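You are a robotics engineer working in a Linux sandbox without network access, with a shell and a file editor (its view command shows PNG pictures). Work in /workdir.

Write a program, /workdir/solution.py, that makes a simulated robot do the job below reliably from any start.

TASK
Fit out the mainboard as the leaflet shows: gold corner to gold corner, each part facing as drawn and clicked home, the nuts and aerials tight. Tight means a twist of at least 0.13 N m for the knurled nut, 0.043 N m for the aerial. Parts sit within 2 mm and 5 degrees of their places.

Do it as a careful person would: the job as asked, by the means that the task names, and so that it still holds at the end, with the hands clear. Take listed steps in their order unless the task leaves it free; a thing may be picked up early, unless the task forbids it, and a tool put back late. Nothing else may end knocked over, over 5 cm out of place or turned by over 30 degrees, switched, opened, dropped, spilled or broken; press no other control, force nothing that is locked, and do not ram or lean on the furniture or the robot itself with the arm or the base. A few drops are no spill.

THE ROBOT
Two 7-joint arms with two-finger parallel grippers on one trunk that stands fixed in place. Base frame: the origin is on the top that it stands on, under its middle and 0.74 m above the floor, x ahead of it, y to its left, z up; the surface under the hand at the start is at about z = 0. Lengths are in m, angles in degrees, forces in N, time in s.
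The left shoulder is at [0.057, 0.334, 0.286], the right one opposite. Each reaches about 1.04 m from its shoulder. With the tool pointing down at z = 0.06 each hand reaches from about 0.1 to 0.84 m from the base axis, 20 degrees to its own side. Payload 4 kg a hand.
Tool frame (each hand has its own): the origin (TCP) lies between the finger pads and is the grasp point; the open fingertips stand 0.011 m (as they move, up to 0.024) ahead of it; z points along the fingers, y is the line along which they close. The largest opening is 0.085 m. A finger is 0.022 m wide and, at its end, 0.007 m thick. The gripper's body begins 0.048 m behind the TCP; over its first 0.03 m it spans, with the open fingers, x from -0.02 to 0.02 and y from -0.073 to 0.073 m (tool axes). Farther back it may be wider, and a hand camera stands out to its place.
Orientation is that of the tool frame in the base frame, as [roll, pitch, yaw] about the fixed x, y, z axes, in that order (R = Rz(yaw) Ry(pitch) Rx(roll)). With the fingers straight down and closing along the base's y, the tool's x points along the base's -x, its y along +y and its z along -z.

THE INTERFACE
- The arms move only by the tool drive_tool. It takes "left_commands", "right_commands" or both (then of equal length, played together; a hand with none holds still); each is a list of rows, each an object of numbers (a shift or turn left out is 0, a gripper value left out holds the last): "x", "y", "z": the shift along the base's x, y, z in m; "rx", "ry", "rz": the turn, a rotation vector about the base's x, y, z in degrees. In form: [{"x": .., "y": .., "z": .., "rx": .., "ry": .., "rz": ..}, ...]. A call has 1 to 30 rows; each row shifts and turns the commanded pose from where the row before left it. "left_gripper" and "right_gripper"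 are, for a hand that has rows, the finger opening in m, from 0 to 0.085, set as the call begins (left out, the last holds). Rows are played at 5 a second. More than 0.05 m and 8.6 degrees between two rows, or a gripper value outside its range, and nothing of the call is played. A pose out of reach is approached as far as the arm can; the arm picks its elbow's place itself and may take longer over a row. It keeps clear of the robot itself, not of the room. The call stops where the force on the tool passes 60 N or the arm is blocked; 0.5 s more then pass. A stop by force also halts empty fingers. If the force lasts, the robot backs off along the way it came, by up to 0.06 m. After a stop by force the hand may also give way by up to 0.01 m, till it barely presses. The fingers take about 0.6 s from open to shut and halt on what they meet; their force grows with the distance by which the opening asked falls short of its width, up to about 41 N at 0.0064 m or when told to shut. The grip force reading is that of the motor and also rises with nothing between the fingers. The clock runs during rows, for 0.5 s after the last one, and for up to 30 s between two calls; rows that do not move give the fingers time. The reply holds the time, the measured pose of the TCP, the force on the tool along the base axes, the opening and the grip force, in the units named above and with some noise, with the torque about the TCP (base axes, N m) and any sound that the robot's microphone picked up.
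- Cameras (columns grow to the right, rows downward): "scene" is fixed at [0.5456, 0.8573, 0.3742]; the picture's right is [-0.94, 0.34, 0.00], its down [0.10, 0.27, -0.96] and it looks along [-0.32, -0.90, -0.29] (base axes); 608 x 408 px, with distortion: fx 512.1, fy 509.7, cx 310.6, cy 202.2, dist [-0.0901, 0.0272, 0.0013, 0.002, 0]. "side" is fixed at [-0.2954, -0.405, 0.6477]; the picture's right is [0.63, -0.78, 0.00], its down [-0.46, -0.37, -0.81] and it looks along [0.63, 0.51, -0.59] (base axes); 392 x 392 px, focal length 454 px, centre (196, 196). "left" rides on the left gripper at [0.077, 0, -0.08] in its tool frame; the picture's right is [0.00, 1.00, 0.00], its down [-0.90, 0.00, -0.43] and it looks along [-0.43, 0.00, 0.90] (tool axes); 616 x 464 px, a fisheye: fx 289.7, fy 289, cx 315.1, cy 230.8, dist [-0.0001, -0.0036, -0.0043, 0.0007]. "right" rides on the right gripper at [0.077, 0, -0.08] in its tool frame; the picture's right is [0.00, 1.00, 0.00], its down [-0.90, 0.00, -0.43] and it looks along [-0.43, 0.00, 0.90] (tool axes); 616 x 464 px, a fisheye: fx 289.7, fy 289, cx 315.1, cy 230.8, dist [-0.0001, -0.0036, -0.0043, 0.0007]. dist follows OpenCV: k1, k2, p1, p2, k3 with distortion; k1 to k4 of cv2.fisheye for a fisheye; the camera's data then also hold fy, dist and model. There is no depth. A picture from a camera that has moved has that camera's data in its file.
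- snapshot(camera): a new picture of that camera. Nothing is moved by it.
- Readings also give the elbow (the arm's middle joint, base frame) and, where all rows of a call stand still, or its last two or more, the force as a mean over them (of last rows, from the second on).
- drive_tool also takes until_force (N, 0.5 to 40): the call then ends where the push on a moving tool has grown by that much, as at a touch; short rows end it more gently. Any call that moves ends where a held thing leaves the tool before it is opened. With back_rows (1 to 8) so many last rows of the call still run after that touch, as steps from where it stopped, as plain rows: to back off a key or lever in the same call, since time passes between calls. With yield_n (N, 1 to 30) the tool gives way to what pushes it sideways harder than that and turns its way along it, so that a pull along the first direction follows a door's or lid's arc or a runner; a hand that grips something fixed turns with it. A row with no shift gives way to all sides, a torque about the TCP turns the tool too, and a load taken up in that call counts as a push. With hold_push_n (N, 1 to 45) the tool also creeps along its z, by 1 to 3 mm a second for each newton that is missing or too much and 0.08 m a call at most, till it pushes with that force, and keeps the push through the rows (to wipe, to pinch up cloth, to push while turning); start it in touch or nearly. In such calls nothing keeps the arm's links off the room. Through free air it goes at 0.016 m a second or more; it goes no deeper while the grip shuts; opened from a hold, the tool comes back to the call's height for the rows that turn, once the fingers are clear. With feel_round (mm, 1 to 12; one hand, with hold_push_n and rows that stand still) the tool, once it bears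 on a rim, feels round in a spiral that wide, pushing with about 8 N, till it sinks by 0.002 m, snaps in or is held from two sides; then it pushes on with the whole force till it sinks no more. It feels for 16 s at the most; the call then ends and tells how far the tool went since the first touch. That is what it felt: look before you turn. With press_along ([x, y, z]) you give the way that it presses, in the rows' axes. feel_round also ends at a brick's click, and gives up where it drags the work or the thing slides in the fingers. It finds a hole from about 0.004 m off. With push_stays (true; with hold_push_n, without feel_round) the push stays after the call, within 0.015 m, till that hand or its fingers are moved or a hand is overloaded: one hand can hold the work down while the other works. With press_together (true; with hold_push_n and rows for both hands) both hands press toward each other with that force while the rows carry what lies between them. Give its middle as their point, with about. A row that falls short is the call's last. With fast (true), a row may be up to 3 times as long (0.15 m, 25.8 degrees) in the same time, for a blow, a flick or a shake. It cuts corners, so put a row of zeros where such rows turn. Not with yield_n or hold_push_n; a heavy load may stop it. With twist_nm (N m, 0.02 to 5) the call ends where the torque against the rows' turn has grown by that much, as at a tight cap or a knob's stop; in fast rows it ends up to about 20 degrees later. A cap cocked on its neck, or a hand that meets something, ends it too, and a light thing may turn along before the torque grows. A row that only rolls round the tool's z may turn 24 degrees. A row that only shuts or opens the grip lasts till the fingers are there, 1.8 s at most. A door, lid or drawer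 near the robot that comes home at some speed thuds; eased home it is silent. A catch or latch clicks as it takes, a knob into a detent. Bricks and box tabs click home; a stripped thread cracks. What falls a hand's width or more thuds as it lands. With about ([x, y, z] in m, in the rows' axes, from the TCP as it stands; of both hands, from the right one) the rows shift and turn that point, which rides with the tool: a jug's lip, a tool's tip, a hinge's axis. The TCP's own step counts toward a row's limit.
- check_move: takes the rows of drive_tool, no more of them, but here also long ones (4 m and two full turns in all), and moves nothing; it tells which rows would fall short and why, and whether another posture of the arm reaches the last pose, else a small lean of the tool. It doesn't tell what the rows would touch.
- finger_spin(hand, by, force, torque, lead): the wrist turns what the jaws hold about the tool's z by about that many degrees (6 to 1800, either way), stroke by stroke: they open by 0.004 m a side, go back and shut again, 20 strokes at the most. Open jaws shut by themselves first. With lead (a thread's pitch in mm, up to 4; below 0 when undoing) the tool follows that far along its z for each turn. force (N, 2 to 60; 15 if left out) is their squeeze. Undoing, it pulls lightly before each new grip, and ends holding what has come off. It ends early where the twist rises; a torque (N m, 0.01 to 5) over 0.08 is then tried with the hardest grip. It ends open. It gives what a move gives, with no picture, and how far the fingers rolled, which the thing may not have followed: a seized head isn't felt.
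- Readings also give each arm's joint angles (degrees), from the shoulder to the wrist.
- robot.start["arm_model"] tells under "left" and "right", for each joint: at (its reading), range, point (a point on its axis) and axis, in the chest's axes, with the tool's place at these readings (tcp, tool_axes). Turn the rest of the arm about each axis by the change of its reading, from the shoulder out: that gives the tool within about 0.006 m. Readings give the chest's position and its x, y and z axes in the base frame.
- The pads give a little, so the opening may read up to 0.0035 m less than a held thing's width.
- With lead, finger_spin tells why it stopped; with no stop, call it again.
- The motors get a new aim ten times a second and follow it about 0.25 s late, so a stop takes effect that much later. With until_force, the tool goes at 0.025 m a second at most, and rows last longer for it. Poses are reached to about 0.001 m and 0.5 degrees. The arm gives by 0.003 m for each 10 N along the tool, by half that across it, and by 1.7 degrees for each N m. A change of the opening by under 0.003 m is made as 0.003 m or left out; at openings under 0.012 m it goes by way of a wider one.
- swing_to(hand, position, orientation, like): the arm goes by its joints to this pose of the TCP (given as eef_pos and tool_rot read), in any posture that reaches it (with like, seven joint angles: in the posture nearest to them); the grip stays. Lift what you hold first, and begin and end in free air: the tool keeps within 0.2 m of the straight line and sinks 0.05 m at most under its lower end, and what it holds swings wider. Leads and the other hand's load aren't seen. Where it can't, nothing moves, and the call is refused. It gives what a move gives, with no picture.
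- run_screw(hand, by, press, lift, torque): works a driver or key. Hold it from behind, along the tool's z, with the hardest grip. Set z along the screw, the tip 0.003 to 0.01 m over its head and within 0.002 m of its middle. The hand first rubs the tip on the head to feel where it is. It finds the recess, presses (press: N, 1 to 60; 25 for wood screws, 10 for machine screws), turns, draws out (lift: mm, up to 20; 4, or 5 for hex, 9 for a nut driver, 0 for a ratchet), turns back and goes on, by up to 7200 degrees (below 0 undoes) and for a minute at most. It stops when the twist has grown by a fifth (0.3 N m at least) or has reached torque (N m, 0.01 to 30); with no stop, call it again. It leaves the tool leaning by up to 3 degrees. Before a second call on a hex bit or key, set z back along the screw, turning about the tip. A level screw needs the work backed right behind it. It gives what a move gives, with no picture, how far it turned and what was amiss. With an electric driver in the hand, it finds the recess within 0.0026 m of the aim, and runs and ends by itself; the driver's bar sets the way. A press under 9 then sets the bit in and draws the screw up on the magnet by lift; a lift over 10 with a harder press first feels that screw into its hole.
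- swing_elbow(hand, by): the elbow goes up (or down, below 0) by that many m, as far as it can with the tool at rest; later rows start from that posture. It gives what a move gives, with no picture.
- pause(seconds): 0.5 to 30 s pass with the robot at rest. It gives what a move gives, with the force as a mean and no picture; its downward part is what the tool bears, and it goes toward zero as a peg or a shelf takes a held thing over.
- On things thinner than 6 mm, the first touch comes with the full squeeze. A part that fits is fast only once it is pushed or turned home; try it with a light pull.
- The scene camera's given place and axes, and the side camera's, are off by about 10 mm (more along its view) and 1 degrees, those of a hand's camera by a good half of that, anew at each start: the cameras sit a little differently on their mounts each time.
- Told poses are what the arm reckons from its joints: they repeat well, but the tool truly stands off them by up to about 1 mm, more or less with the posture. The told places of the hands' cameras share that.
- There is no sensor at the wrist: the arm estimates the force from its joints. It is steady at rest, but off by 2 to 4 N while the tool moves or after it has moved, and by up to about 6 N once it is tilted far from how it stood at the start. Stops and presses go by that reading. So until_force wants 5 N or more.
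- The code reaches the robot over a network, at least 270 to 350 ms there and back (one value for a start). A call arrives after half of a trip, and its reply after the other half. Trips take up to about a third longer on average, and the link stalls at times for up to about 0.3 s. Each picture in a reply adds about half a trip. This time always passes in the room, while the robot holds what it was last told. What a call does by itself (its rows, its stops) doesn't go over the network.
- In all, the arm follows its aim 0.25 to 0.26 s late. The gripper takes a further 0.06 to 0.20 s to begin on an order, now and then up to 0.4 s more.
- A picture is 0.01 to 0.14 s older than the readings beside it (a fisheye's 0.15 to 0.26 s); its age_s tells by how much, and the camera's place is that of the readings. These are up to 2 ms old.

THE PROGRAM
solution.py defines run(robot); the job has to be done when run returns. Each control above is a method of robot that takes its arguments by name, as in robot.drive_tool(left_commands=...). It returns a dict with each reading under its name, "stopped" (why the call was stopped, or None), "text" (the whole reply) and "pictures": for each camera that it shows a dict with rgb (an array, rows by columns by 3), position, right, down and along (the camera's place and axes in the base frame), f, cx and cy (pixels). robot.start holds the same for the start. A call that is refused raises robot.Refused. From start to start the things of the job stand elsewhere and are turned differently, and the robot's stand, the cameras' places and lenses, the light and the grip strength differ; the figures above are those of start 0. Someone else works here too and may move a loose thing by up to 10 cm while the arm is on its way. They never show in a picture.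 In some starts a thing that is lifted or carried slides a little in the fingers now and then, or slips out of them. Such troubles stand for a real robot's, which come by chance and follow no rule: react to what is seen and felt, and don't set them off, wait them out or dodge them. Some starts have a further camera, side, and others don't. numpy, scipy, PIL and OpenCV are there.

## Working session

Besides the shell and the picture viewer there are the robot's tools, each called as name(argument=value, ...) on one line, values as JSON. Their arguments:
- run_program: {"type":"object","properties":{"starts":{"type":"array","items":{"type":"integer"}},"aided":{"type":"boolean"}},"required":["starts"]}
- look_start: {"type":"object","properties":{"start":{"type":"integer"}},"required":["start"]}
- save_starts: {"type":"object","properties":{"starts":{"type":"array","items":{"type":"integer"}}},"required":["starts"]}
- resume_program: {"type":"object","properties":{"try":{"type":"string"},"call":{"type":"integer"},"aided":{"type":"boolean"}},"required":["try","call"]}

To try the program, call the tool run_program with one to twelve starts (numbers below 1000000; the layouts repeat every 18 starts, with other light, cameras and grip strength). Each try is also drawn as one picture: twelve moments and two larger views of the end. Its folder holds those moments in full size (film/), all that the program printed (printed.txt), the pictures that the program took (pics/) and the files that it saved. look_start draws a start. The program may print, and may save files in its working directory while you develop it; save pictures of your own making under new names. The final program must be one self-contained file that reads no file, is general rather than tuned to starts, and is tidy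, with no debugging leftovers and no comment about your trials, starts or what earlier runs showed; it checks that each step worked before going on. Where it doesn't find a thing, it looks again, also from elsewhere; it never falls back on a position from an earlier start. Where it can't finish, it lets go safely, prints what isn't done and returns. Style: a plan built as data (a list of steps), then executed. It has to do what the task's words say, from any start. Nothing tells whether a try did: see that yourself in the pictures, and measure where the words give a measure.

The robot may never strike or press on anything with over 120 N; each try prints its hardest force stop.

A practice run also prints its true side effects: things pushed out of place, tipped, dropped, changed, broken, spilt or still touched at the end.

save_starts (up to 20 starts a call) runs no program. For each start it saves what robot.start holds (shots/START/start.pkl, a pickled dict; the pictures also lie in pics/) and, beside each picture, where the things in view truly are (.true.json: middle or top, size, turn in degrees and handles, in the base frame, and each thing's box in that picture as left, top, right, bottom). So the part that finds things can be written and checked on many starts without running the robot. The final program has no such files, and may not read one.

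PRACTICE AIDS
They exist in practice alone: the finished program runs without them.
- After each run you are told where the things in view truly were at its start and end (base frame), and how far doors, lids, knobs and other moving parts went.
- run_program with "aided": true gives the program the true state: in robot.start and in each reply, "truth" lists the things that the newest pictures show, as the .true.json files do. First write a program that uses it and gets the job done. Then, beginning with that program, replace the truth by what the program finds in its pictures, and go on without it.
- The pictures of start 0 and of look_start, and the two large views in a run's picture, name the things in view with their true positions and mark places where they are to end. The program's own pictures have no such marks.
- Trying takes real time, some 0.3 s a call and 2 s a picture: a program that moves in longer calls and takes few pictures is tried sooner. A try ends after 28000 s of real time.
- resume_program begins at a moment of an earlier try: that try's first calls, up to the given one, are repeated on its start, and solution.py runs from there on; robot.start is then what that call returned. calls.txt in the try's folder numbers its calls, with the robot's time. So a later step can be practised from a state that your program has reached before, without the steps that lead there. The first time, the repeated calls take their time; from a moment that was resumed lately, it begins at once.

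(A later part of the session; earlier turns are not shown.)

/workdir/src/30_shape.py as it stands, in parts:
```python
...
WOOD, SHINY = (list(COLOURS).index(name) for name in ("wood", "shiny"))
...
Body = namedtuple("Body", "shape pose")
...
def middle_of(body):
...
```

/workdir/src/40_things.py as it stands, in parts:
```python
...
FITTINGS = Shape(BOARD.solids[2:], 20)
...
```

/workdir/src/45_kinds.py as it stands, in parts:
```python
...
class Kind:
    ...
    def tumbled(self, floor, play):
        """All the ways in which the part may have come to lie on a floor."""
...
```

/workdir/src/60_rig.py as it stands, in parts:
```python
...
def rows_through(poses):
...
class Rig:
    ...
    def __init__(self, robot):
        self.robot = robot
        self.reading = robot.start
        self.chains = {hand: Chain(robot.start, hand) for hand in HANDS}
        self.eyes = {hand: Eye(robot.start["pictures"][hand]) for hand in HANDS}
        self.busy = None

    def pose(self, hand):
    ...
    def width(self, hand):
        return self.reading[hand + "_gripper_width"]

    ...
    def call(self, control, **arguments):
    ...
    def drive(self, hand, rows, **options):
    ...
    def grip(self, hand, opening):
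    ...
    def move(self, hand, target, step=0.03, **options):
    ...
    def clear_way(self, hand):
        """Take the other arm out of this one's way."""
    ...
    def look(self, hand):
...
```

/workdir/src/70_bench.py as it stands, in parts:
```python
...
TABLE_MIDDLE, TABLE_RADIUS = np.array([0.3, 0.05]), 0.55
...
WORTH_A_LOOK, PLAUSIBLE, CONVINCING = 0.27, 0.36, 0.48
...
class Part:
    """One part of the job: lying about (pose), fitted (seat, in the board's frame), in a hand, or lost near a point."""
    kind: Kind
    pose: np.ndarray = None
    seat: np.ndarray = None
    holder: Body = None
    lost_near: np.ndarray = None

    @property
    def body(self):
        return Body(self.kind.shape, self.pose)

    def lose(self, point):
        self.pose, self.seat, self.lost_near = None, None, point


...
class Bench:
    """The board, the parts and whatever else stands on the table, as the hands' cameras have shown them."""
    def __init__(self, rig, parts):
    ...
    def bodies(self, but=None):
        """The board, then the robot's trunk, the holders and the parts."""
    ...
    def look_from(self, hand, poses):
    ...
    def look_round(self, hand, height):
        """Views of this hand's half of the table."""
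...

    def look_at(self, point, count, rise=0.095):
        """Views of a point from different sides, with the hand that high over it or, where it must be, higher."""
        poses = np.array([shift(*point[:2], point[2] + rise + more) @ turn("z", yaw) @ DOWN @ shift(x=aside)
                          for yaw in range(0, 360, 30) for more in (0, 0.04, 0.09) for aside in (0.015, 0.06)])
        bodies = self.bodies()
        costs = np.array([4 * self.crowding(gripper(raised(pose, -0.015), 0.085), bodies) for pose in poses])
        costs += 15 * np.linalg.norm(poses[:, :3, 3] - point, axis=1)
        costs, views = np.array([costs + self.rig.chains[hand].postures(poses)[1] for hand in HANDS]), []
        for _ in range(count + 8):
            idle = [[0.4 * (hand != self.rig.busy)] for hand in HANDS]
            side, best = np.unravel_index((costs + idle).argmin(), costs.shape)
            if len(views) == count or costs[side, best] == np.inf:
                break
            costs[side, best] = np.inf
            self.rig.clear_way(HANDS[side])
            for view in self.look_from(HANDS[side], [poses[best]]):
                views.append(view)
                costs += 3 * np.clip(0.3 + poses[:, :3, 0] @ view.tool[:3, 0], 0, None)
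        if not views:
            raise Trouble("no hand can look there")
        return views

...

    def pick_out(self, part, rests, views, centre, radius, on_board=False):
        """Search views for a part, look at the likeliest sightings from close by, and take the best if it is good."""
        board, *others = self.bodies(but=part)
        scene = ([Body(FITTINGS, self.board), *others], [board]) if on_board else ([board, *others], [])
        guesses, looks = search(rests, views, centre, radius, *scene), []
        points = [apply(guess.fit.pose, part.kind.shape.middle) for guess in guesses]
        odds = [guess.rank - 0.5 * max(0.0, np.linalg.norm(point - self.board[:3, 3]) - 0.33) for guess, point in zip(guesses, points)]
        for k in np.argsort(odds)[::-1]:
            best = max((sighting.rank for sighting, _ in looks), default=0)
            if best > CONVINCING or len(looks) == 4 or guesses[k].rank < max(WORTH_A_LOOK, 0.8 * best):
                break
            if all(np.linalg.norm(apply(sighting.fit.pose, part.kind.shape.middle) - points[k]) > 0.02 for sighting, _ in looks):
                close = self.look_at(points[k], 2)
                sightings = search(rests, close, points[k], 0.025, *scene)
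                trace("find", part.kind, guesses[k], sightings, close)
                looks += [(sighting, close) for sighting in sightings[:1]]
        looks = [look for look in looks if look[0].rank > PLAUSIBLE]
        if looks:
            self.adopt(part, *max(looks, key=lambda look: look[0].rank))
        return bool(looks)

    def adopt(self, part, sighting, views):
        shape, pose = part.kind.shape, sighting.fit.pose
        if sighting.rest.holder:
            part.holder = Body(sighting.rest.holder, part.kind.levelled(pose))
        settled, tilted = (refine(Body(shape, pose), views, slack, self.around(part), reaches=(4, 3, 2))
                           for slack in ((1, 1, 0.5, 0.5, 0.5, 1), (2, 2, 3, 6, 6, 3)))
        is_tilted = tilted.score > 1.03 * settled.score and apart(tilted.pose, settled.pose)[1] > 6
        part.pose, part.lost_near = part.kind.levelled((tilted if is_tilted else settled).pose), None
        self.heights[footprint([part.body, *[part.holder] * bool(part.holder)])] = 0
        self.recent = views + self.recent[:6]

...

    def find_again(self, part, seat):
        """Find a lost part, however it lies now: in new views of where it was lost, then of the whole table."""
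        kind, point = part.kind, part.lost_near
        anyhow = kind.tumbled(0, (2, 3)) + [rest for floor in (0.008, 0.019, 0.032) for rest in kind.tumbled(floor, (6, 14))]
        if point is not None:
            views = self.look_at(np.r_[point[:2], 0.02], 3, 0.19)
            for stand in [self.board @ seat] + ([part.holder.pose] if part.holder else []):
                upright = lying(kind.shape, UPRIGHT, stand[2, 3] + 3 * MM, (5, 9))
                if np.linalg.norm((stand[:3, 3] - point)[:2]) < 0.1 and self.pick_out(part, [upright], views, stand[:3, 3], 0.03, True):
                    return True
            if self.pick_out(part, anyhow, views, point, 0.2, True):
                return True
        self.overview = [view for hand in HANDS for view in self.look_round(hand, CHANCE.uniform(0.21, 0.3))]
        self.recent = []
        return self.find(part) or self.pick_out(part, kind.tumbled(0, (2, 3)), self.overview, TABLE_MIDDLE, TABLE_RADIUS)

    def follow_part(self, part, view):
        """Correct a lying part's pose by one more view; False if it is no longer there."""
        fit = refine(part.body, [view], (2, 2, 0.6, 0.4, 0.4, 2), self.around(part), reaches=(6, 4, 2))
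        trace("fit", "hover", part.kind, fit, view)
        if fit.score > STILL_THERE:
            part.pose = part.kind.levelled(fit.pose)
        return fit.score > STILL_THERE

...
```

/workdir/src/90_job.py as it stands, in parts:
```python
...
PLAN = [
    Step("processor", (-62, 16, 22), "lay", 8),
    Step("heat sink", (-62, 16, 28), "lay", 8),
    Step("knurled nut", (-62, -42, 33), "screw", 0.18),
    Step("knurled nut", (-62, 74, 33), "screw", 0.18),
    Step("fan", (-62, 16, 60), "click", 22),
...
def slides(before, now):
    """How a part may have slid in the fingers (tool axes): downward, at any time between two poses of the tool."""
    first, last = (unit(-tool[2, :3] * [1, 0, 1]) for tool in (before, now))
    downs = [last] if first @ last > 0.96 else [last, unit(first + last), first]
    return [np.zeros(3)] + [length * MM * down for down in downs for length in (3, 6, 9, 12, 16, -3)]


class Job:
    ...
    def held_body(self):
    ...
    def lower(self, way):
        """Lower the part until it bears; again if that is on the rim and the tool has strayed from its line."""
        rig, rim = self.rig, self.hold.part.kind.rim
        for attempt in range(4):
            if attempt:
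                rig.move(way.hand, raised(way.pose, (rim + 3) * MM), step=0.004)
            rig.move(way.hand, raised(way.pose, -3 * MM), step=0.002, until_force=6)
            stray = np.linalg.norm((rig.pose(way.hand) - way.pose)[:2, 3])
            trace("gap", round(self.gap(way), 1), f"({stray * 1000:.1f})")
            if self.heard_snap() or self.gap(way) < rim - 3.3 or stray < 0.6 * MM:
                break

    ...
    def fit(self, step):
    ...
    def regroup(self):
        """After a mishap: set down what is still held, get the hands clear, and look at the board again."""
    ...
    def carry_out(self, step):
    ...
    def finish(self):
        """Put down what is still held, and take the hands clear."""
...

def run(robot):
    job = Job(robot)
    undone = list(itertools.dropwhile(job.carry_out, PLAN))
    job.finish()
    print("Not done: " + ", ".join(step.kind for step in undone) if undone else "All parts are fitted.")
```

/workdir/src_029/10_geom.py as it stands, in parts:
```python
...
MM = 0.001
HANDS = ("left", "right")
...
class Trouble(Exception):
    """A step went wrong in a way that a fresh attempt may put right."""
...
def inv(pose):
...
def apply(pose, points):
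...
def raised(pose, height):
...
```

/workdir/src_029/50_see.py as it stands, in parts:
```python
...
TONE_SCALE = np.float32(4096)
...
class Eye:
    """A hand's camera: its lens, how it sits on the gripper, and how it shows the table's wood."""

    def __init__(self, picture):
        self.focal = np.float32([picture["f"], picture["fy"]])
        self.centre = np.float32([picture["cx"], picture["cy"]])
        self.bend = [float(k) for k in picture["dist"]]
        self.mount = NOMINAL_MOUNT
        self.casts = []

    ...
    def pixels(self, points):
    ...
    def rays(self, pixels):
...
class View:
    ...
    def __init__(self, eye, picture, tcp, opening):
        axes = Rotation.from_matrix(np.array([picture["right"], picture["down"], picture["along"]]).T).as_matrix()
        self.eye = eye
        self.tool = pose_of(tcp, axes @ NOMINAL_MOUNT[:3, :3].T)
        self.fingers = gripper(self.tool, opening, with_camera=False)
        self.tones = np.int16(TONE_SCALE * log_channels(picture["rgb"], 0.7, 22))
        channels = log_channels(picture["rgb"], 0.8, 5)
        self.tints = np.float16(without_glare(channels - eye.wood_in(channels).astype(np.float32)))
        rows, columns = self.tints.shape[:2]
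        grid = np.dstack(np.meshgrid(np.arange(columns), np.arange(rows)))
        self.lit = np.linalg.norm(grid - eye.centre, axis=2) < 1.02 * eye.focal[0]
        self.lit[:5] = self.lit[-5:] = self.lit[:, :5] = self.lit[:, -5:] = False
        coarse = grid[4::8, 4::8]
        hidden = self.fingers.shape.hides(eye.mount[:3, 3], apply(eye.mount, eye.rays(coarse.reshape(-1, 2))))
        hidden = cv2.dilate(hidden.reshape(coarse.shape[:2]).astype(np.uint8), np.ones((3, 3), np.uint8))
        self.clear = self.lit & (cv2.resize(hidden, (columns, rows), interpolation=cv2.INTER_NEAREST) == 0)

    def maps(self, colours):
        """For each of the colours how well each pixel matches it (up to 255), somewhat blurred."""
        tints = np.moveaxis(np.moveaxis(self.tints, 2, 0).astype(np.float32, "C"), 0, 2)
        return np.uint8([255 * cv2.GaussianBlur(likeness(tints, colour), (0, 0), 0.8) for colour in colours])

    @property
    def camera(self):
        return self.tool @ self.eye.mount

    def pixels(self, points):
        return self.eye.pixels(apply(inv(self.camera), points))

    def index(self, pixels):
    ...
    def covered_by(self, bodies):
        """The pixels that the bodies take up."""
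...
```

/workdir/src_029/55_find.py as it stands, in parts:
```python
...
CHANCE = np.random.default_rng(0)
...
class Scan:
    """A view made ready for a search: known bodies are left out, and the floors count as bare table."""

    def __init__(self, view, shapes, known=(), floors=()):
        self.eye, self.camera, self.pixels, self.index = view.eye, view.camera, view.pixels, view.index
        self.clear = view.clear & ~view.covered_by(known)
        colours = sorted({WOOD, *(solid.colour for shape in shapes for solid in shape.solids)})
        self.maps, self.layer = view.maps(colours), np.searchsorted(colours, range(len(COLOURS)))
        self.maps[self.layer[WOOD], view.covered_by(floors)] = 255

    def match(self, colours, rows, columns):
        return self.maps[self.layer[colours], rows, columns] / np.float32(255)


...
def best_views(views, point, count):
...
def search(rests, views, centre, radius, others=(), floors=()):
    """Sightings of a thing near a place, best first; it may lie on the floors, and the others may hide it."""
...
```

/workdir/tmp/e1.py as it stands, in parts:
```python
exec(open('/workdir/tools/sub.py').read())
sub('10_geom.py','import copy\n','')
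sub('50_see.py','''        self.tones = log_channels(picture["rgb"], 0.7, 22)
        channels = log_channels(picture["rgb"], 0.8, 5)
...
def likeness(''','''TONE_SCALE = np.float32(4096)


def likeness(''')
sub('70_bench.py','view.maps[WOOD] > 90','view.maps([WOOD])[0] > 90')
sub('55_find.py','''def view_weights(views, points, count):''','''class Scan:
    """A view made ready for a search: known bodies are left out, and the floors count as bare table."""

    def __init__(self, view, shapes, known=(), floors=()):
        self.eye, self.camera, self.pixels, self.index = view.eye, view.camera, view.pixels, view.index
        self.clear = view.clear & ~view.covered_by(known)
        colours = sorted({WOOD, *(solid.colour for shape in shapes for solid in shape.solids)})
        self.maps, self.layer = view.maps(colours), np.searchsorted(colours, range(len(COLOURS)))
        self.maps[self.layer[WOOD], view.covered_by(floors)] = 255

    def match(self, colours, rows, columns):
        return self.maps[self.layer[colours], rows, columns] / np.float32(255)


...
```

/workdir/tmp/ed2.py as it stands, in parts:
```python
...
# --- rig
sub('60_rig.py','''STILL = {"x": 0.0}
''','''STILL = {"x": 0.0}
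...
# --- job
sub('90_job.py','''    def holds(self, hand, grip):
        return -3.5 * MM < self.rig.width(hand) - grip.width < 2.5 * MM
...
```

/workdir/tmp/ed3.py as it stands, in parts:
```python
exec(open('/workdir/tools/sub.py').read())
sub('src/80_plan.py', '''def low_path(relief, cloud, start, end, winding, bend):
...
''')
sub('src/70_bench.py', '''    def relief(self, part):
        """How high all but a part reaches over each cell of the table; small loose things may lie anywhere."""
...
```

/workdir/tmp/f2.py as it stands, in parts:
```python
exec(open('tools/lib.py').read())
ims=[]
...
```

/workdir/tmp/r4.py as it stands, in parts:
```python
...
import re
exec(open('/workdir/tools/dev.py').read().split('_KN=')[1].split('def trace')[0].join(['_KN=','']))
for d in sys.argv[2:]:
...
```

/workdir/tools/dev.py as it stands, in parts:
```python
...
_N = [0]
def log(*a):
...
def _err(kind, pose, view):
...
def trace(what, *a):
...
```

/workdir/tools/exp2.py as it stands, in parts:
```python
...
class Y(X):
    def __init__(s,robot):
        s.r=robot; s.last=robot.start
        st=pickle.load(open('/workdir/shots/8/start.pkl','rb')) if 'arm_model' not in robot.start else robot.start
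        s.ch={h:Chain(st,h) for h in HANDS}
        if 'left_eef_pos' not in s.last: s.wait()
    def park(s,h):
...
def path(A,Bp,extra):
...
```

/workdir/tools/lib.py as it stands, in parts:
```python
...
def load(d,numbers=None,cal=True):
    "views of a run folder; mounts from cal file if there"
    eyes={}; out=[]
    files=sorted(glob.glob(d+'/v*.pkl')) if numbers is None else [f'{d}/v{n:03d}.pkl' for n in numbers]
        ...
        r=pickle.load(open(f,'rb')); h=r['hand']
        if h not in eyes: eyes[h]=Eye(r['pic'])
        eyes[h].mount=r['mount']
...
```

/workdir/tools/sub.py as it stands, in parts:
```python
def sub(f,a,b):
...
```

```bash
cd /workdir && cat > tmp/ed4.py <<'EOF'
exec(open('/workdir/tools/sub.py').read())
sub('90_job.py','''    return [np.zeros(3)] + [length * MM * down for down in downs for length in (3, 6, 9, 12, 16, -3)]''',
'''    return [np.zeros(3), -3 * MM * last] + [length * MM * down for down in downs for length in (3, 6, 9, 12, 16)]''')
sub('90_job.py','''            rig.move(way.hand, raised(way.pose, -3 * MM), step=0.002, until_force=6)''','''            rig.move(way.hand, raised(way.pose, -9 * MM), step=0.002, until_force=6)''')
sub('50_see.py','''    def __init__(self, picture):
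        self.focal''','''    def __init__(self, hand, picture):
        self.hand = hand
        self.focal''')
sub('60_rig.py','Eye(robot.start["pictures"][hand])','Eye(hand, robot.start["pictures"][hand])')
sub('50_see.py','''        self.clear = self.lit & (cv2.resize(hidden, (columns, rows), interpolation=cv2.INTER_NEAREST) == 0)
''','''        self.clear = self.lit & (cv2.resize(hidden, (columns, rows), interpolation=cv2.INTER_NEAREST) == 0)
        self.stale = np.zeros_like(self.lit)

    def compare(self, earlier, exempt):
        """Mark as stale what an earlier view from this pose showed alike, but not where the exempt bodies were."""
        grid = np.dstack(np.indices(self.lit.shape)[::-1])
        sources = np.float32(earlier.pixels(apply(self.camera, self.camera[2, 3] * self.eye.rays(grid))))
        before, now = cv2.remap(earlier.tones, sources, None, cv2.INTER_LINEAR) / TONE_SCALE, self.tones / TONE_SCALE
        now -= np.median((now - before)[self.clear], axis=0)
        near = np.ones((3, 3), np.uint8)
        excess = np.maximum(np.maximum(cv2.erode(before, near) - now, now - cv2.dilate(before, near)), 0)
        changed = cv2.morphologyEx(np.uint8(cv2.GaussianBlur(excess, (0, 0), 1) @ [0.5, 1, 1] > 0.03), cv2.MORPH_CLOSE, np.ones((5, 5)))
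        self.stale = (changed == 0) & ~self.covered_by(exempt)
''')
sub('55_find.py','''    """A view made ready for a search: known bodies are left out, and the floors count as bare table."""''',
'''    """A view made ready for a search: known bodies are left out; floors and what is stale count as bare table."""''')
sub('55_find.py','''        self.maps[self.layer[WOOD], view.covered_by(floors)] = 255
''','''        self.maps[:, view.stale] //= 4
        self.maps[self.layer[WOOD], view.stale | view.covered_by(floors)] = 255
''')
sub('70_bench.py','''    lost_near: np.ndarray = None
''','''    lost_near: np.ndarray = None
    was: Body = None
''')
sub('70_bench.py','''    def lose(self, point):
        self.pose''','''    def lose(self, point):
        self.was = self.was if self.pose is None else self.body
        self.pose''')
sub('70_bench.py','''    def look_at(self, point, count, rise=0.095):''','''    def look_again(self, part, earlier_views):
        """Take views anew, with all marked as stale that cannot be the part."""
        views = []
        for earlier in earlier_views:
            self.rig.clear_way(earlier.eye.hand)
            for view in self.look_from(earlier.eye.hand, [earlier.tool]):
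                view.compare(earlier, [part.was] * bool(part.was))
                trace("again", view.number, earlier.number)
                views.append(view)
        return views

    def look_at(self, point, count, rise=0.095):''')
s=open('src/70_bench.py').read()
a=s.index('    def pick_out('); b=s.index('    def adopt(')
s=s[:a]+'''    def sunk(self, part, sighting):
        """How deep a sighting would put a part in the table or in something else."""
        points = apply(sighting.fit.pose, part.kind.shape.sparse)
        depths = [shape.depths(apply(inv(pose), points)).min() for shape, pose in self.bodies(but=part)
                  if np.linalg.norm(apply(pose, shape.middle) - points.mean(0)) < shape.radius + part.kind.shape.radius]
        return max(0.0, -min(points[:, 2].min(), *depths, 0))

    def sightings(self, part, rests, views, centre, radius):
        board, *others = self.bodies(but=part)
        scene = ([board, *others], []) if part.lost_near is None else ([Body(FITTINGS, self.board), *others], [board])
        found = search(rests, views, centre, radius, *scene)
        found = [each._replace(rank=each.rank * np.interp(self.sunk(part, each) / MM, (2, 7), (1, 0.7))) for each in found]
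        return sorted(found, key=lambda sighting: -sighting.rank)

    def pick_out(self, part, rests, views, centre, radius):
        """Search views for a part, look at the likeliest sightings from close by, and take the best if it is good."""
        guesses, looks = self.sightings(part, rests, views, centre, radius), []
        points = [apply(guess.fit.pose, part.kind.shape.middle) for guess in guesses]
        odds = [guess.rank - 0.5 * max(0.0, np.linalg.norm(point - self.board[:3, 3]) - 0.33) for guess, point in zip(guesses, points)]
        for k in np.argsort(odds)[::-1]:
            best = max((sighting.rank for sighting, _ in looks), default=0)
            if best > CONVINCING or len(looks) == 4 or guesses[k].rank < max(WORTH_A_LOOK, 0.8 * best):
                break
            if all(np.linalg.norm(apply(sighting.fit.pose, part.kind.shape.middle) - points[k]) > 0.02 for sighting, _ in looks):
                close = self.look_at(points[k], 2)
                sightings = self.sightings(part, rests, close + [view for view in views if view.stale.any()], points[k], 0.025)
                trace("find", part.kind, guesses[k], sightings, close)
                looks += [(sighting, close) for sighting in sightings[:1]]
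        looks = [look for look in looks if look[0].rank > PLAUSIBLE]
        if looks:
            self.adopt(part, *max(looks, key=lambda look: look[0].rank))
        return bool(looks)

'''+s[b:]
a=s.index('    def find_again('); b=s.index('    def follow_part(')
s=s[:a]+'''    def find_again(self, part, seat):
        """Find a lost part, however it lies now: by what has changed where it was lost, then anywhere, then from new sides."""
        kind, point = part.kind, part.lost_near
        anyhow = kind.tumbled(0, (2, 3)) + [rest for floor in (0.008, 0.019, 0.032) for rest in kind.tumbled(floor, (6, 14))]
        if point is not None:
            point = np.r_[point[:2], 0.02]
            nearest = best_views(self.overview, point, 4)
            views = self.look_again(part, nearest)
            if self.pick_out(part, anyhow, views, point, 0.15):
                return True
            views += self.look_again(part, [view for view in self.overview if view not in nearest])
            if self.pick_out(part, anyhow, views, TABLE_MIDDLE, TABLE_RADIUS):
                return True
            if self.pick_out(part, anyhow, self.look_at(point, 3, 0.19), point, 0.15):
                return True
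        self.recent = [view for hand in HANDS for view in self.look_round(hand, CHANCE.uniform(0.21, 0.3))]
        return self.pick_out(part, kind.rests + kind.tumbled(0, (2, 3)), self.recent, TABLE_MIDDLE, TABLE_RADIUS)

'''+s[b:]
open('src/70_bench.py','w').write(s)
sub('tools/lib.py',"if h not in eyes: eyes[h]=Eye(r['pic'])","if h not in eyes: eyes[h]=Eye(h,r['pic'])")
EOF
python3 tmp/ed4.py && cat > tools/drop.py <<'EOF'


# ---- forced drops (development only)
import random as _rnd
_DROPPED = set()
_carry = Job.carry
_R = _rnd.Random()
def _drop_carry(self, target):
    rig, hold = self.rig, self.hold
    if id(hold.part) in _DROPPED or (hold.aim == "pass" and _R.random() < 0.5):
        return _carry(self, target)
    _DROPPED.add(id(hold.part))
    follow = rig.follow
    def broken(hand, path):
        rig.follow = follow
        k = _R.randrange(len(path) - 1)
        if k: rig.drive(hand, rows_through([rig.pose(hand), *path[:k]]))
        width = rig.width(hand)
        rig.drive(hand, rows_through(path[max(k - 1, 0):k + 2]), **{hand + "_gripper": min(0.085, width + 0.008)})
        log("DROP", hold.part.kind.name, k, len(path), (middle_of(self.held_body()) * 1000).round(), rig.reading["text"].partition("heard:")[2][:60].replace("\n", " "))
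        rig.call("pause", seconds=1)
        rig.grip(hand, hold.part.kind.shut * MM)
        raise Trouble("forced drop")
    rig.follow = broken
    _carry(self, target)
Job.carry = _drop_carry
_again = Bench.find_again
def _dev_again(self, part, seat):
    import copy
    _pk.dump(dict(board=self.board, heights=self.heights, lost=self.parts.index(part), seat=seat, overview=[v.number for v in self.overview], first=_N[0],
                  parts=[(p.kind.name, p.pose, p.seat, p.holder and p.holder.pose, p.lost_near, p.was and p.was.pose) for p in self.parts]), open(f'lost{_N[0]:03d}.pkl', 'wb'))
    t = _time.process_time()
    found = _again(self, part, seat)
    log("FOUND" if found else "NOTFOUND", part.kind.name, f"{_time.process_time() - t:.0f}s", _err(part.kind, part.pose, self.recent[0]) if found else "")
    return found
Bench.find_again = _dev_again
def run(robot):
    job = Job(robot)
    _R.seed(int(robot.start["left_eef_pos"][0] * 1e4))
    undone = []
    for step in PLAN:
        if not job.carry_out(step):
            undone.append(step); log("FAILED", step.kind)
            with suppress(Trouble): job.regroup()
            if len(undone) == 3: break
    job.finish()
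    print("Not done: " + ", ".join(step.kind for step in undone) if undone else "All parts are fitted.")
EOF
python3 - <<'EOF'
s=open('/workdir/tools/drop.py').read()
a=s.index('_again = Bench.find_again'); b=s.index('def run(robot)')
open('/workdir/tools/dev.py','a').write(s[a:b].replace("    import copy\n",""))
open('/workdir/tools/drop.py','w').write(s[:a]+s[b:])
EOF
bash tools/mk.sh
```

```text
2002 solution.py
```

run_program(starts=[11,12], aided=true)

```text
start 11: the program ran to its end; ended at 2568 s after 1081 calls; force stops 0; side effects: none; picture: runs/031_start11/film.png
truly, at the start (base frame, m): mainboard test stand middle [0.236, 0.08, 0.021], turned -169.0 degrees; processor middle [0.468, -0.031, 0.021], turned -90.0 degrees; heat sink middle [0.327, -0.13, 0.019], turned 18.0 degrees; memory module middle [0.293, 0.224, 0.023], turned -90.0 degrees; memory module middle [0.293, 0.266, 0.023], turned -90.0 degrees; graphics card middle [0.462, 0.073, 0.04], turned -90.0 degrees; power module middle [0.289, 0.355, 0.005], turned -52.0 degrees; solid-state drive middle [0.273, 0.31, 0.056], turned -90.0 degrees; boot stick middle [0.359, 0.308, 0.027], turned -90.0 degrees; small fan middle [0.438, -0.176, 0.008], turned 60.0 degrees; knurled nut middle [0.244, -0.127, 0.01], turned 90.0 degrees; aerial middle [0.443, 0.27, 0.041], turned -90.0 degrees; knurled nut middle [0.227, -0.228, 0.01], turned 153.0 degrees; aerial middle [0.418, 0.314, 0.041], turned -90.0 degrees; mainboard leaflet middle [0.615, -0.054, 0.133], turned -90.0 degrees; display module middle [0.426, 0.48, 0.007], turned -90.0 degrees
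truly, at the end (base frame, m): mainboard test stand middle [0.235, 0.08, 0.021], turned -169.0 degrees; processor middle [0.299, 0.076, 0.025], turned -169.0 degrees; heat sink middle [0.299, 0.077, 0.047], turned 11.0 degrees; memory module middle [0.238, 0.068, 0.037], turned -169.0 degrees; memory module middle [0.213, 0.063, 0.037], turned -169.0 degrees; graphics card middle [0.272, 0.168, 0.054], turned -169.0 degrees; power module middle [0.18, 0.034, 0.04], turned -170.0 degrees; solid-state drive middle [0.135, 0.02, 0.06], turned -169.0 degrees; boot stick middle [0.117, 0.113, 0.043], turned -169.0 degrees; small fan middle [0.299, 0.077, 0.067], turned 11.0 degrees; knurled nut middle [0.288, 0.133, 0.047], turned -46.0 degrees; aerial middle [0.359, 0.041, 0.069], turned 110.0 degrees; knurled nut middle [0.31, 0.019, 0.047], turned -109.0 degrees; aerial middle [0.345, 0.114, 0.069], turned 50.0 degrees; transformer middle [0.363, 0.587, 0.019], turned -90.0 degrees; air filter middle [0.298, 0.54, 0.01], turned -90.0 degrees
knurled nut: stopped in row 9 (right hand): the held thing left the tool
fan: stopped in row 10 (right hand): the held thing left the tool
drive: stopped in row 7 (left hand): the held thing left the tool
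All parts are fitted.

start 12: the program ran to its end; ended at 2720 s after 1059 calls; force stops 0; side effects: none; picture: runs/031_start12/film.png
truly, at the start (base frame, m): mainboard test stand middle [0.274, -0.111, 0.021], turned -93.0 degrees; processor middle [0.418, -0.181, 0.021], turned -90.0 degrees; heat sink middle [0.294, -0.329, 0.019], turned -110.0 degrees; memory module middle [0.243, 0.074, 0.023], turned -90.0 degrees; memory module middle [0.243, 0.116, 0.023], turned -90.0 degrees; graphics card middle [0.412, -0.077, 0.04], turned -90.0 degrees; power module middle [0.216, 0.208, 0.005], turned -67.0 degrees; solid-state drive middle [0.223, 0.16, 0.056], turned -90.0 degrees; boot stick middle [0.309, 0.158, 0.027], turned -90.0 degrees; small fan middle [0.118, -0.044, 0.008], turned 42.0 degrees; knurled nut middle [0.04, -0.251, 0.01], turned 83.0 degrees; aerial middle [0.393, 0.12, 0.041], turned -90.0 degrees; knurled nut middle [0.088, -0.223, 0.01], turned 169.0 degrees; aerial middle [0.368, 0.164, 0.041], turned -90.0 degrees; mainboard leaflet middle [0.561, -0.107, 0.133], turned -90.0 degrees; display module middle [0.376, 0.33, 0.007], turned -90.0 degrees
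truly, at the end (base frame, m): mainboard test stand middle [0.274, -0.111, 0.021], turned -93.0 degrees; processor middle [0.293, -0.05, 0.025], turned -93.0 degrees; heat sink middle [0.292, -0.05, 0.047], turned -93.0 degrees; memory module middle [0.243, 0.074, 0.023], turned -90.0 degrees; memory module middle [0.243, 0.116, 0.023], turned -90.0 degrees; graphics card middle [0.412, -0.077, 0.04], turned -90.0 degrees; power module middle [0.216, 0.208, 0.005], turned -67.0 degrees; solid-state drive middle [0.223, 0.16, 0.056], turned -90.0 degrees; boot stick middle [0.309, 0.158, 0.027], turned -90.0 degrees; small fan middle [0.118, -0.044, 0.008], turned 42.0 degrees; knurled nut middle [0.235, -0.047, 0.047], turned 65.0 degrees; aerial middle [0.393, 0.12, 0.041], turned -90.0 degrees; knurled nut middle [0.088, -0.223, 0.01], turned 169.0 degrees; aerial middle [0.368, 0.164, 0.041], turned -90.0 degrees; valve plate middle [0.288, -0.545, 0.01], turned -90.0 degrees; upper case middle [0.393, 0.635, 0.026], turned -90.0 degrees
knurled nut: no hand can take it
knurled nut: no hand can take it
knurled nut: no hand can take it
knurled nut: no hand can take it
knurled nut: no hand can take it
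knurled nut: no hand can take it
knurled nut: no hand can take it
knurled nut: no hand can take it
knurled nut: no hand can take it
Not done: knurled nut, fan, memory module, memory module, power module, graphics card, drive, boot stick, aerial, aerial
```

```bash
cd /workdir; grep -v '^    \|^  look\|^BOARD\|^FIT held' runs/031_start11/log.txt | cut -c1-200 | sed -n '15,140p'
```

```text
FIT hover processor v40 s0.71 o0.60 c0.84 at [467. -31.  20.] err [-0.7 -0.  -0.9] yaw -0 tilt 0/0
CARRY 18 [0] [6.49 6.49 8.7  8.7  7.9 ]
GAP -0.5 (0.7)
GAP -0.4 (0.1)
FIT home [ 0.15 -0.23  1.47 -0.09  0.55  0.24] processor v43 s0.73 o0.63 c0.85 at [299.  77.  27.] err [-0.8  0.7  1.6] yaw 0 tilt 1/0
STEP Step(kind='heat sink', seat=(-62, 16, 28), action='lay', amount=8)
PICK heat sink 0.8 0.1 right 70 [ 0.33 -0.13  0.03] [-0. -0. -1.] fit
FIT hover heat sink v44 s0.65 o0.49 c0.88 at [ 327. -130.   19.] err [-0.3  0.5 -0.3] yaw 180 tilt 0/0
CARRY 18 [0] [ 7.32  7.75  9.55  9.55 10.23]
GAP -0.6 (0.9)
FIT home [ 0.17 -0.64 -0.32 -0.34  0.02 -0.27] heat sink v47 s0.68 o0.53 c0.88 at [300.  76.  47.] err [ 0.1 -0.7 -0.3] yaw 180 tilt 0/0
STEP Step(kind='knurled nut', seat=(-62, -42, 33), action='screw', amount=0.18)
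PICK knurled nut 8.1 1.9 right 29 [ 0.24 -0.12  0.02] [-0. -0. -1.] pass
FIT hover knurled nut v48 s0.51 o0.32 c0.82 at [ 244. -127.    9.] err [-0.1  0.1 -1.2] yaw -6 tilt 90/90
MEETING 1.2 [ 0.41 -0.1   0.05] [ 0.   -0.71 -0.71] [ 0.    0.71 -0.71]
CARRY 36 [0] [6.6  6.53 6.56 6.61 6.64 6.64 6.63 6.59 6.54]
TROUBLE stopped in row 9 (right hand): the held thing left the tool
AGAIN 51 4
AGAIN 52 6
AGAIN 53 9
AGAIN 54 12
FIND knurled nut v[55, 56] guess 0.51 close 0.53 o0.31 c0.78 at [ 257. -153.    8.] err [ 0.1  0.  -0.8] yaw -68 tilt 81/78
FOUND knurled nut 9s at [ 257. -153.    8.] err [ 0.1 -0.1 -0.9] yaw -73 tilt 80/78
PICK knurled nut 9.7 2.8 right 29 [ 0.26 -0.16  0.02] [-0.  0. -1.] pass
FIT hover knurled nut v57 s0.45 o0.24 c0.86 at [ 257. -153.    8.] err [ 0.   0.3 -0.8] yaw -74 tilt 80/78
MEETING 1.7 [ 0.38 -0.06  0.06] [-0.26 -0.65 -0.72] [-0.26  0.65 -0.72]
CARRY 14 [0] [6.63 6.63 6.88 6.89]
FIT taker [-0.08  0.21 -0.42] knurled nut v58 s0.49 o0.35 c0.70 at [380. -56.  65.] err [ 0.3  0.3 -0.8] yaw 149 tilt 43/43
CARRY 31 [0] [ 8.    7.68  7.88  9.03  9.13  8.96 12.81 12.8 ]
GAP 4.1 (0.3)
GAP 3.0
GAP 1.3
GAP -0.2
GAP -0.2
FIT home [0.05 0.08 0.76 0.06 0.93 0.  ] knurled nut v62 s0.45 o0.44 c0.47 at [287. 134.  48.] err [-0.5  1.   0.8] yaw 177 tilt 1/0
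STEP Step(kind='knurled nut', seat=(-62, 74, 33), action='screw', amount=0.18)
PICK knurled nut 9.2 3.2 left 29 [ 0.22 -0.22  0.03] [-0. -0. -1.] pass
FIT hover knurled nut v63 s0.57 o0.38 c0.84 at [ 227. -227.    9.] err [-0.4  0.8 -0.9] yaw -1 tilt 90/90
MEETING 1.4 [ 0.31 -0.1   0.08] [-0.27  0.71 -0.66] [-0.27 -0.71 -0.66]
CARRY 54 [0] [6.57 6.53 6.59 6.67 6.74 6.8  6.84 6.88 6.89 6.9  6.9  6.88 6.86 9.49]
FIT taker [0.18 0.01 0.06] knurled nut v64 s0.47 o0.27 c0.81 at [ 316. -106.   87.] err [ 0.1  0.  -0.8] yaw 42 tilt 49/49
CARRY 42 [0] [ 9.39  7.35  7.58  7.78  7.94  8.07  8.16  8.22  8.23 10.44 11.41]
GAP 4.1 (0.4)
GAP 2.1
GAP 0.7
GAP 0.2
GAP 0.2
FIT home [ 0.12  0.03 -0.67 -0.07  0.57  0.01] knurled nut v68 s0.61 o0.49 c0.77 at [311.  19.  47.] err [ 0.2 -0.1 -0.2] yaw 60 tilt 0/0
STEP Step(kind='fan', seat=(-62, 16, 60), action='click', amount=22)
PICK fan 0.8 0.0 right 66 [ 0.44 -0.18  0.02] [-0.  0. -1.] fit
FIT hover fan v69 s0.73 o0.62 c0.87 at [ 438. -176.    7.] err [ 0.1 -0.2 -1.3] yaw -90 tilt 0/0
CARRY 23 [0] [ 6.36  6.36  6.36 10.5  10.99 10.99]
TROUBLE stopped in row 10 (right hand): the held thing left the tool
AGAIN 72 5
AGAIN 73 7
AGAIN 74 10
AGAIN 75 13
FIND fan v[76, 77] guess 0.66 close 0.68 o0.61 c0.73 at [395. -99.   6.] err [-0.4  0.4 -2. ] yaw 0 tilt 1/0
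FOUND fan 7s at [395. -99.   6.] err [-0.4  0.2 -1.6] yaw 0 tilt 0/0
PICK fan 0.8 0.0 right 66 [ 0.39 -0.1   0.02] [-0.  0. -1.] fit
FIT hover fan v78 s0.71 o0.60 c0.84 at [395. -99.   7.] err [ 0.1  0.5 -1.2] yaw 90 tilt 0/0
CARRY 19 [0] [ 6.35  6.35  8.99 10.98 10.98]
GAP 1.6 (0.4)
GAP 0.3
FIT home [0.51 0.41 1.65 2.49 0.33 0.01] fan v81 s0.53 o0.40 c0.70 at [300.  77.  69.] err [-0.2 -0.4  1.9] yaw 90 tilt 3/0
STEP Step(kind='memory module', seat=(0, 12, 20), action='click', amount=30)
PICK memory module 2.4 2.0 left 23 [0.29 0.22 0.05] [ 0. -0. -1.] fit
FIT hover memory module v82 s0.58 o0.50 c0.67 at [292. 224.  22.] err [-0.6 -0.1 -1.2] yaw -0 tilt 0/2
CARRY 15 [2] [ 8.08 11.56 13.53 13.48]
GAP 1.2 (0.4)
GAP -0.1
FIT home [0.01 0.61 0.55 0.69 0.16 0.21] memory module v85 s0.68 o0.63 c0.73 at [237.  67.  38.] err [-0.8 -0.7  0.9] yaw 0 tilt 1/0
STEP Step(kind='memory module', seat=(25, 12, 20), action='click', amount=30)
PICK memory module 10.7 4.4 left 23 [0.32 0.27 0.05] [-0.45 -0.   -0.89] fit
FIT hover memory module v86 s0.61 o0.51 c0.72 at [292. 267.  22.] err [-1.2  0.8 -1.3] yaw -0 tilt 0/2
CARRY 22 [0] [ 9.19  9.06  9.49 12.49 11.79 11.79]
GAP -0.7 (0.6)
GAP -3.0
FIT home [ 0.    0.05 -1.    1.04 -0.11  0.08] memory module v89 s0.72 o0.62 c0.84 at [213.  64.  37.] err [-0.6  0.9 -0.3] yaw 0 tilt 1/0
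STEP Step(kind='power module', seat=(63, 35, 20), action='click', amount=30)
FIND power module v[98, 99] guess 0.53 close 0.59 o0.46 c0.75 at [288. 355.   4.] err [-0.8 -0.1 -0.7] yaw 128 tilt 95/90
FOUND power module 12s at [288. 355.   4.] err [-0.8 -0.1 -0.6] yaw 128 tilt 95/90
PICK power module 11.4 2.2 left 67 [0.29 0.35 0.02] [-0.12 -0.48 -0.87] pass
FIT hover power module v100 s0.71 o0.57 c0.88 at [288. 355.   5.] err [-1.  -0.3 -0.3] yaw 128 tilt 95/90
MEETING 4.2 [ 0.34 -0.13  0.04] [-0.25  0.56 -0.79] [-0.25 -0.56 -0.79]
CARRY 54 [0] [ 6.72 12.13 15.05 15.14 10.64  6.47  8.    8.41  8.29  8.3   8.35  7.05  7.69  6.65]
FIT taker [ 0.06 -0.55 -0.34] power module v101 s0.62 o0.48 c0.82 at [ 341. -137.   59.] err [-0.1  0.1  0.1] yaw -0 tilt 28/28
CARRY 26 [0] [ 8.25  8.38  8.47  8.53  8.56  9.67 10.63]
GAP 6.0 (0.4)
GAP -0.3
FIT home [ 0.2  -0.12  0.04 -1.3  -0.01 -0.39] power module v105 s0.59 o0.47 c0.75 at [181.  33.  39.] err [-0.2 -0.7 -0.8] yaw -0 tilt 1/1
STEP Step(kind='graphics card', seat=(-53.4, -79.45, 20), action='click', amount=30)
PICK graphics card 1.4 0.4 left 30 [0.46 0.07 0.07] [ 0.  0. -1.] fit
FIT hover graphics card v106 s0.71 o0.57 c0.90 at [461.  73.  39.] err [-1.  -0.1 -1. ] yaw 0 tilt 0/0
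CARRY 22 [0] [10.61 10.61 10.62 12.27 13.77 13.07]
GAP 0.1 (0.1)
GAP -1.1
FIT home [ 0.68  1.38 -0.99  1.41 -0.48  0.17] graphics card v109 s0.71 o0.56 c0.89 at [272. 167.  53.] err [-1.   0.4 -0.6] yaw 0 tilt 2/0
STEP Step(kind='drive', seat=(110, 40, 10), action='click', amount=30)
PICK drive 2.4 1.1 left 23 [0.28 0.31 0.1 ] [-0.24 -0.   -0.97] fit
FIT hover drive v110 s0.53 o0.39 c0.70 at [273. 310.  56.] err [-0.  -0.3 -0.2] yaw -0 tilt 0/0
TROUBLE stopped in row 7 (left hand): the held thing left the tool
AGAIN 113 1
AGAIN 114 7
AGAIN 115 12
AGAIN 116 15
FIND drive v[117, 118] guess 0.65 close 0.64 o0.51 c0.73 at [273. 308.  56.] err [-0.5 -1.7 -0.3] yaw -1 tilt 2/0
FOUND drive 7s at [273. 308.  56.] err [-0.3 -1.8  0. ] yaw -1 tilt 0/0
PICK drive 2.4 1.1 left 23 [0.28 0.31 0.1 ] [-0.24  0.   -0.97] fit
FIT hover drive v119 s0.51 o0.38 c0.69 at [273. 310.  56.] err [ 0.4 -0.3 -0.1] yaw -1 tilt 0/0
CARRY 29 [0] [14.11 14.11 13.83 13.83 14.14 14.88 14.65 16.48]
GAP 16.0 (0.7)
GAP 16.2 (0.5)
GAP 0.9
GAP -0.3
FIT home [ 0.21  0.08 -0.64  0.06  0.04  0.2 ] drive v122 s0.59 o0.46 c0.76 at [135.  21.  59.] err [-0.3  0.6 -1.1] yaw -0 tilt 0/0
STEP Step(kind='boot stick', seat=(110, -55, 22), action='click', amount=25)
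PICK boot stick 3.2 0.7 left 33 [0.36 0.31 0.06] [-0.24  0.   -0.97] fit
FIT hover boot stick v123 s0.60 o0.50 c0.72 at [359. 308.  26.] err [ 0.2 -0.2 -0.7] yaw -1 tilt 0/2
CARRY 28 [0] [9.06 9.29 9.01 9.01 9.01 9.01 9.74]
GAP -0.0 (0.7)
GAP -1.4
FIT home [-0.1   0.16 -1.42  0.04  0.15  0.04] boot stick v126 s0.67 o0.62 c0.71 at [117. 113.  41.] err [-0.2  0.2 -1.5] yaw -0 tilt 0/0
STEP Step(kind='aerial', seat=(-114, -12, 33.6), action='screw', amount=0.06)
PICK aerial 0.0 0.0 left 28 [0.42 0.31 0.08] [ 0.  0. -1.] fit
FIT hover aerial v127 s0.53 o0.46 c0.61 at [417. 314.  40.] err [-0.8  0.2 -0.7] yaw 145 tilt 0/0
```

```bash
cd /workdir && grep -v '^    \|^  look\|^BOARD\|^FIT held' runs/031_start12/log.txt | cut -c1-200 | sed -n '14,75p'
```

```text
FIND knurled nut v[40, 41] guess 0.48 close 0.51 o0.36 c0.77 at [  41. -250.   10.] err [ 0.8  0.9 -0.2] yaw -179 tilt 90/90
FIND knurled nut v[42, 43] guess 0.52 close 0.53 o0.29 c0.78 at [  88. -223.   10.] err [ 0.   0.4 -0.2] yaw 142 tilt 90/90
PICK processor 1.6 0.7 right 51 [ 0.42 -0.18  0.04] [-0. -0. -1.] fit
FIT hover processor v44 s0.63 o0.49 c0.82 at [ 418. -181.   21.] err [-0.2 -0.1 -0.1] yaw -0 tilt 0/0
CARRY 20 [0] [6.46 7.54 7.54 7.03 7.03]
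GAP -1.1 (0.4)
FIT home [ 0.01 -0.01  0.99 -0.45 -0.95 -0.47] processor v47 s0.66 o0.51 c0.84 at [293. -50.  27.] err [-0.5  0.4  2.3] yaw -0 tilt 1/0
STEP Step(kind='heat sink', seat=(-62, 16, 28), action='lay', amount=8)
PICK heat sink 1.9 1.1 right 70 [ 0.3  -0.33  0.04] [-0.23  0.08 -0.97] fit
FIT hover heat sink v48 s0.66 o0.52 c0.84 at [ 294. -329.   20.] err [-0.2  0.   1.2] yaw 0 tilt 0/0
CARRY 23 [0] [7.51 7.75 8.65 8.65 8.44 9.54]
GAP 0.1 (0.4)
FIT home [-0.32 -0.19  1.07 -0.05  0.2  -0.27] heat sink v51 s0.58 o0.45 c0.76 at [292. -50.  49.] err [0.4 0.1 1.8] yaw 0 tilt 0/0
STEP Step(kind='knurled nut', seat=(-62, -42, 33), action='screw', amount=0.18)
PICK knurled nut 9.8 3.7 left 29 [ 0.07 -0.22  0.03] [ 0.25 -0.05 -0.97] pass
PICK knurled nut 9.8 3.7 left 29 [ 0.07 -0.22  0.03] [ 0.25 -0.05 -0.97] pass
PICK knurled nut 10.0 4.0 left 29 [ 0.04 -0.23  0.03] [-0.03 -0.26 -0.97] pass
PICK knurled nut 10.0 4.0 left 29 [ 0.04 -0.23  0.03] [-0.03 -0.26 -0.97] pass
PICK knurled nut 10.3 3.5 left 29 [ 0.04 -0.23  0.03] [-0.03 -0.26 -0.97] pass
PICK knurled nut 10.3 3.5 left 29 [ 0.04 -0.23  0.03] [-0.03 -0.26 -0.97] pass
PICK knurled nut 10.5 3.7 left 29 [ 0.07 -0.22  0.03] [ 0.25 -0.05 -0.97] pass
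PICK knurled nut 10.5 3.7 left 29 [ 0.07 -0.22  0.03] [ 0.25 -0.05 -0.97] pass
PICK knurled nut 10.5 3.0 left 29 [ 0.08 -0.22  0.03] [ 0. -0. -1.] pass
PICK knurled nut 10.5 3.0 left 29 [ 0.08 -0.22  0.03] [-0. -0. -1.] pass
TROUBLE no hand can take it
AGAIN 54 5
AGAIN 55 6
AGAIN 56 12
AGAIN 57 15
FIND knurled nut v[58, 59] guess 0.53 close 0.54 o0.38 c0.75 at [  41. -250.   10.] err [ 0.9  0.6 -0. ] yaw 97 tilt 87/90
FOUND knurled nut 8s at [  41. -250.   10.] err [ 1.   0.7 -0.1] yaw -179 tilt 90/90
AGAIN 60 6
AGAIN 61 12
AGAIN 62 15
FIND knurled nut v[63, 64] guess 0.50 close 0.52 o0.28 c0.75 at [  88. -223.    9.] err [ 0.1  0.1 -1. ] yaw -104 tilt 89/90
FOUND knurled nut 7s at [  88. -223.    9.] err [ 0.1  0.2 -1. ] yaw -179 tilt 90/90
PICK knurled nut 10.0 3.9 left 29 [ 0.04 -0.23  0.03] [-0.03 -0.26 -0.97] pass
PICK knurled nut 10.0 3.9 left 29 [ 0.04 -0.23  0.03] [-0.03 -0.26 -0.97] pass
PICK knurled nut 10.0 4.0 left 29 [ 0.07 -0.22  0.03] [ 0.25 -0.05 -0.97] pass
PICK knurled nut 10.0 4.0 left 29 [ 0.07 -0.22  0.03] [ 0.25 -0.05 -0.97] pass
PICK knurled nut 10.2 3.5 left 29 [ 0.04 -0.23  0.03] [-0.03 -0.26 -0.97] pass
PICK knurled nut 10.2 3.5 left 29 [ 0.04 -0.23  0.03] [-0.03 -0.26 -0.97] pass
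PICK knurled nut 10.7 4.0 left 29 [ 0.07 -0.22  0.03] [ 0.25 -0.05 -0.97] pass
PICK knurled nut 10.7 4.0 left 29 [ 0.07 -0.22  0.03] [ 0.25 -0.05 -0.97] pass
PICK knurled nut 10.8 3.2 left 29 [ 0.08 -0.22  0.03] [-0.  0. -1.] pass
PICK knurled nut 10.8 3.2 left 29 [ 0.08 -0.22  0.03] [-0. -0. -1.] pass
TROUBLE no hand can take it
AGAIN 67 5
AGAIN 68 6
AGAIN 69 12
AGAIN 70 15
FIND knurled nut v[71, 72] guess 0.52 close 0.53 o0.39 c0.74 at [  41. -250.   10.] err [ 0.9  0.5 -0.3] yaw 93 tilt 89/90
FOUND knurled nut 9s at [  41. -250.   10.] err [ 0.9  0.5 -0.3] yaw -180 tilt 90/90
AGAIN 73 5
AGAIN 74 6
AGAIN 75 12
AGAIN 76 15
FIND knurled nut v[77, 78] guess 0.51 close 0.54 o0.29 c0.79 at [  88. -223.    9.] err [-0.2  0.1 -0.7] yaw -99 tilt 90/90
FOUND knurled nut 9s at [  88. -223.    9.] err [-0.2  0.1 -0.7] yaw -180 tilt 90/90
PICK knurled nut 9.9 3.8 left 29 [ 0.07 -0.22  0.03] [ 0.25 -0.05 -0.97] pass
PICK knurled nut 9.9 3.8 left 29 [ 0.07 -0.22  0.03] [ 0.25 -0.05 -0.97] pass
PICK knurled nut 10.0 3.9 left 29 [ 0.04 -0.23  0.03] [-0.03 -0.26 -0.97] pass
```

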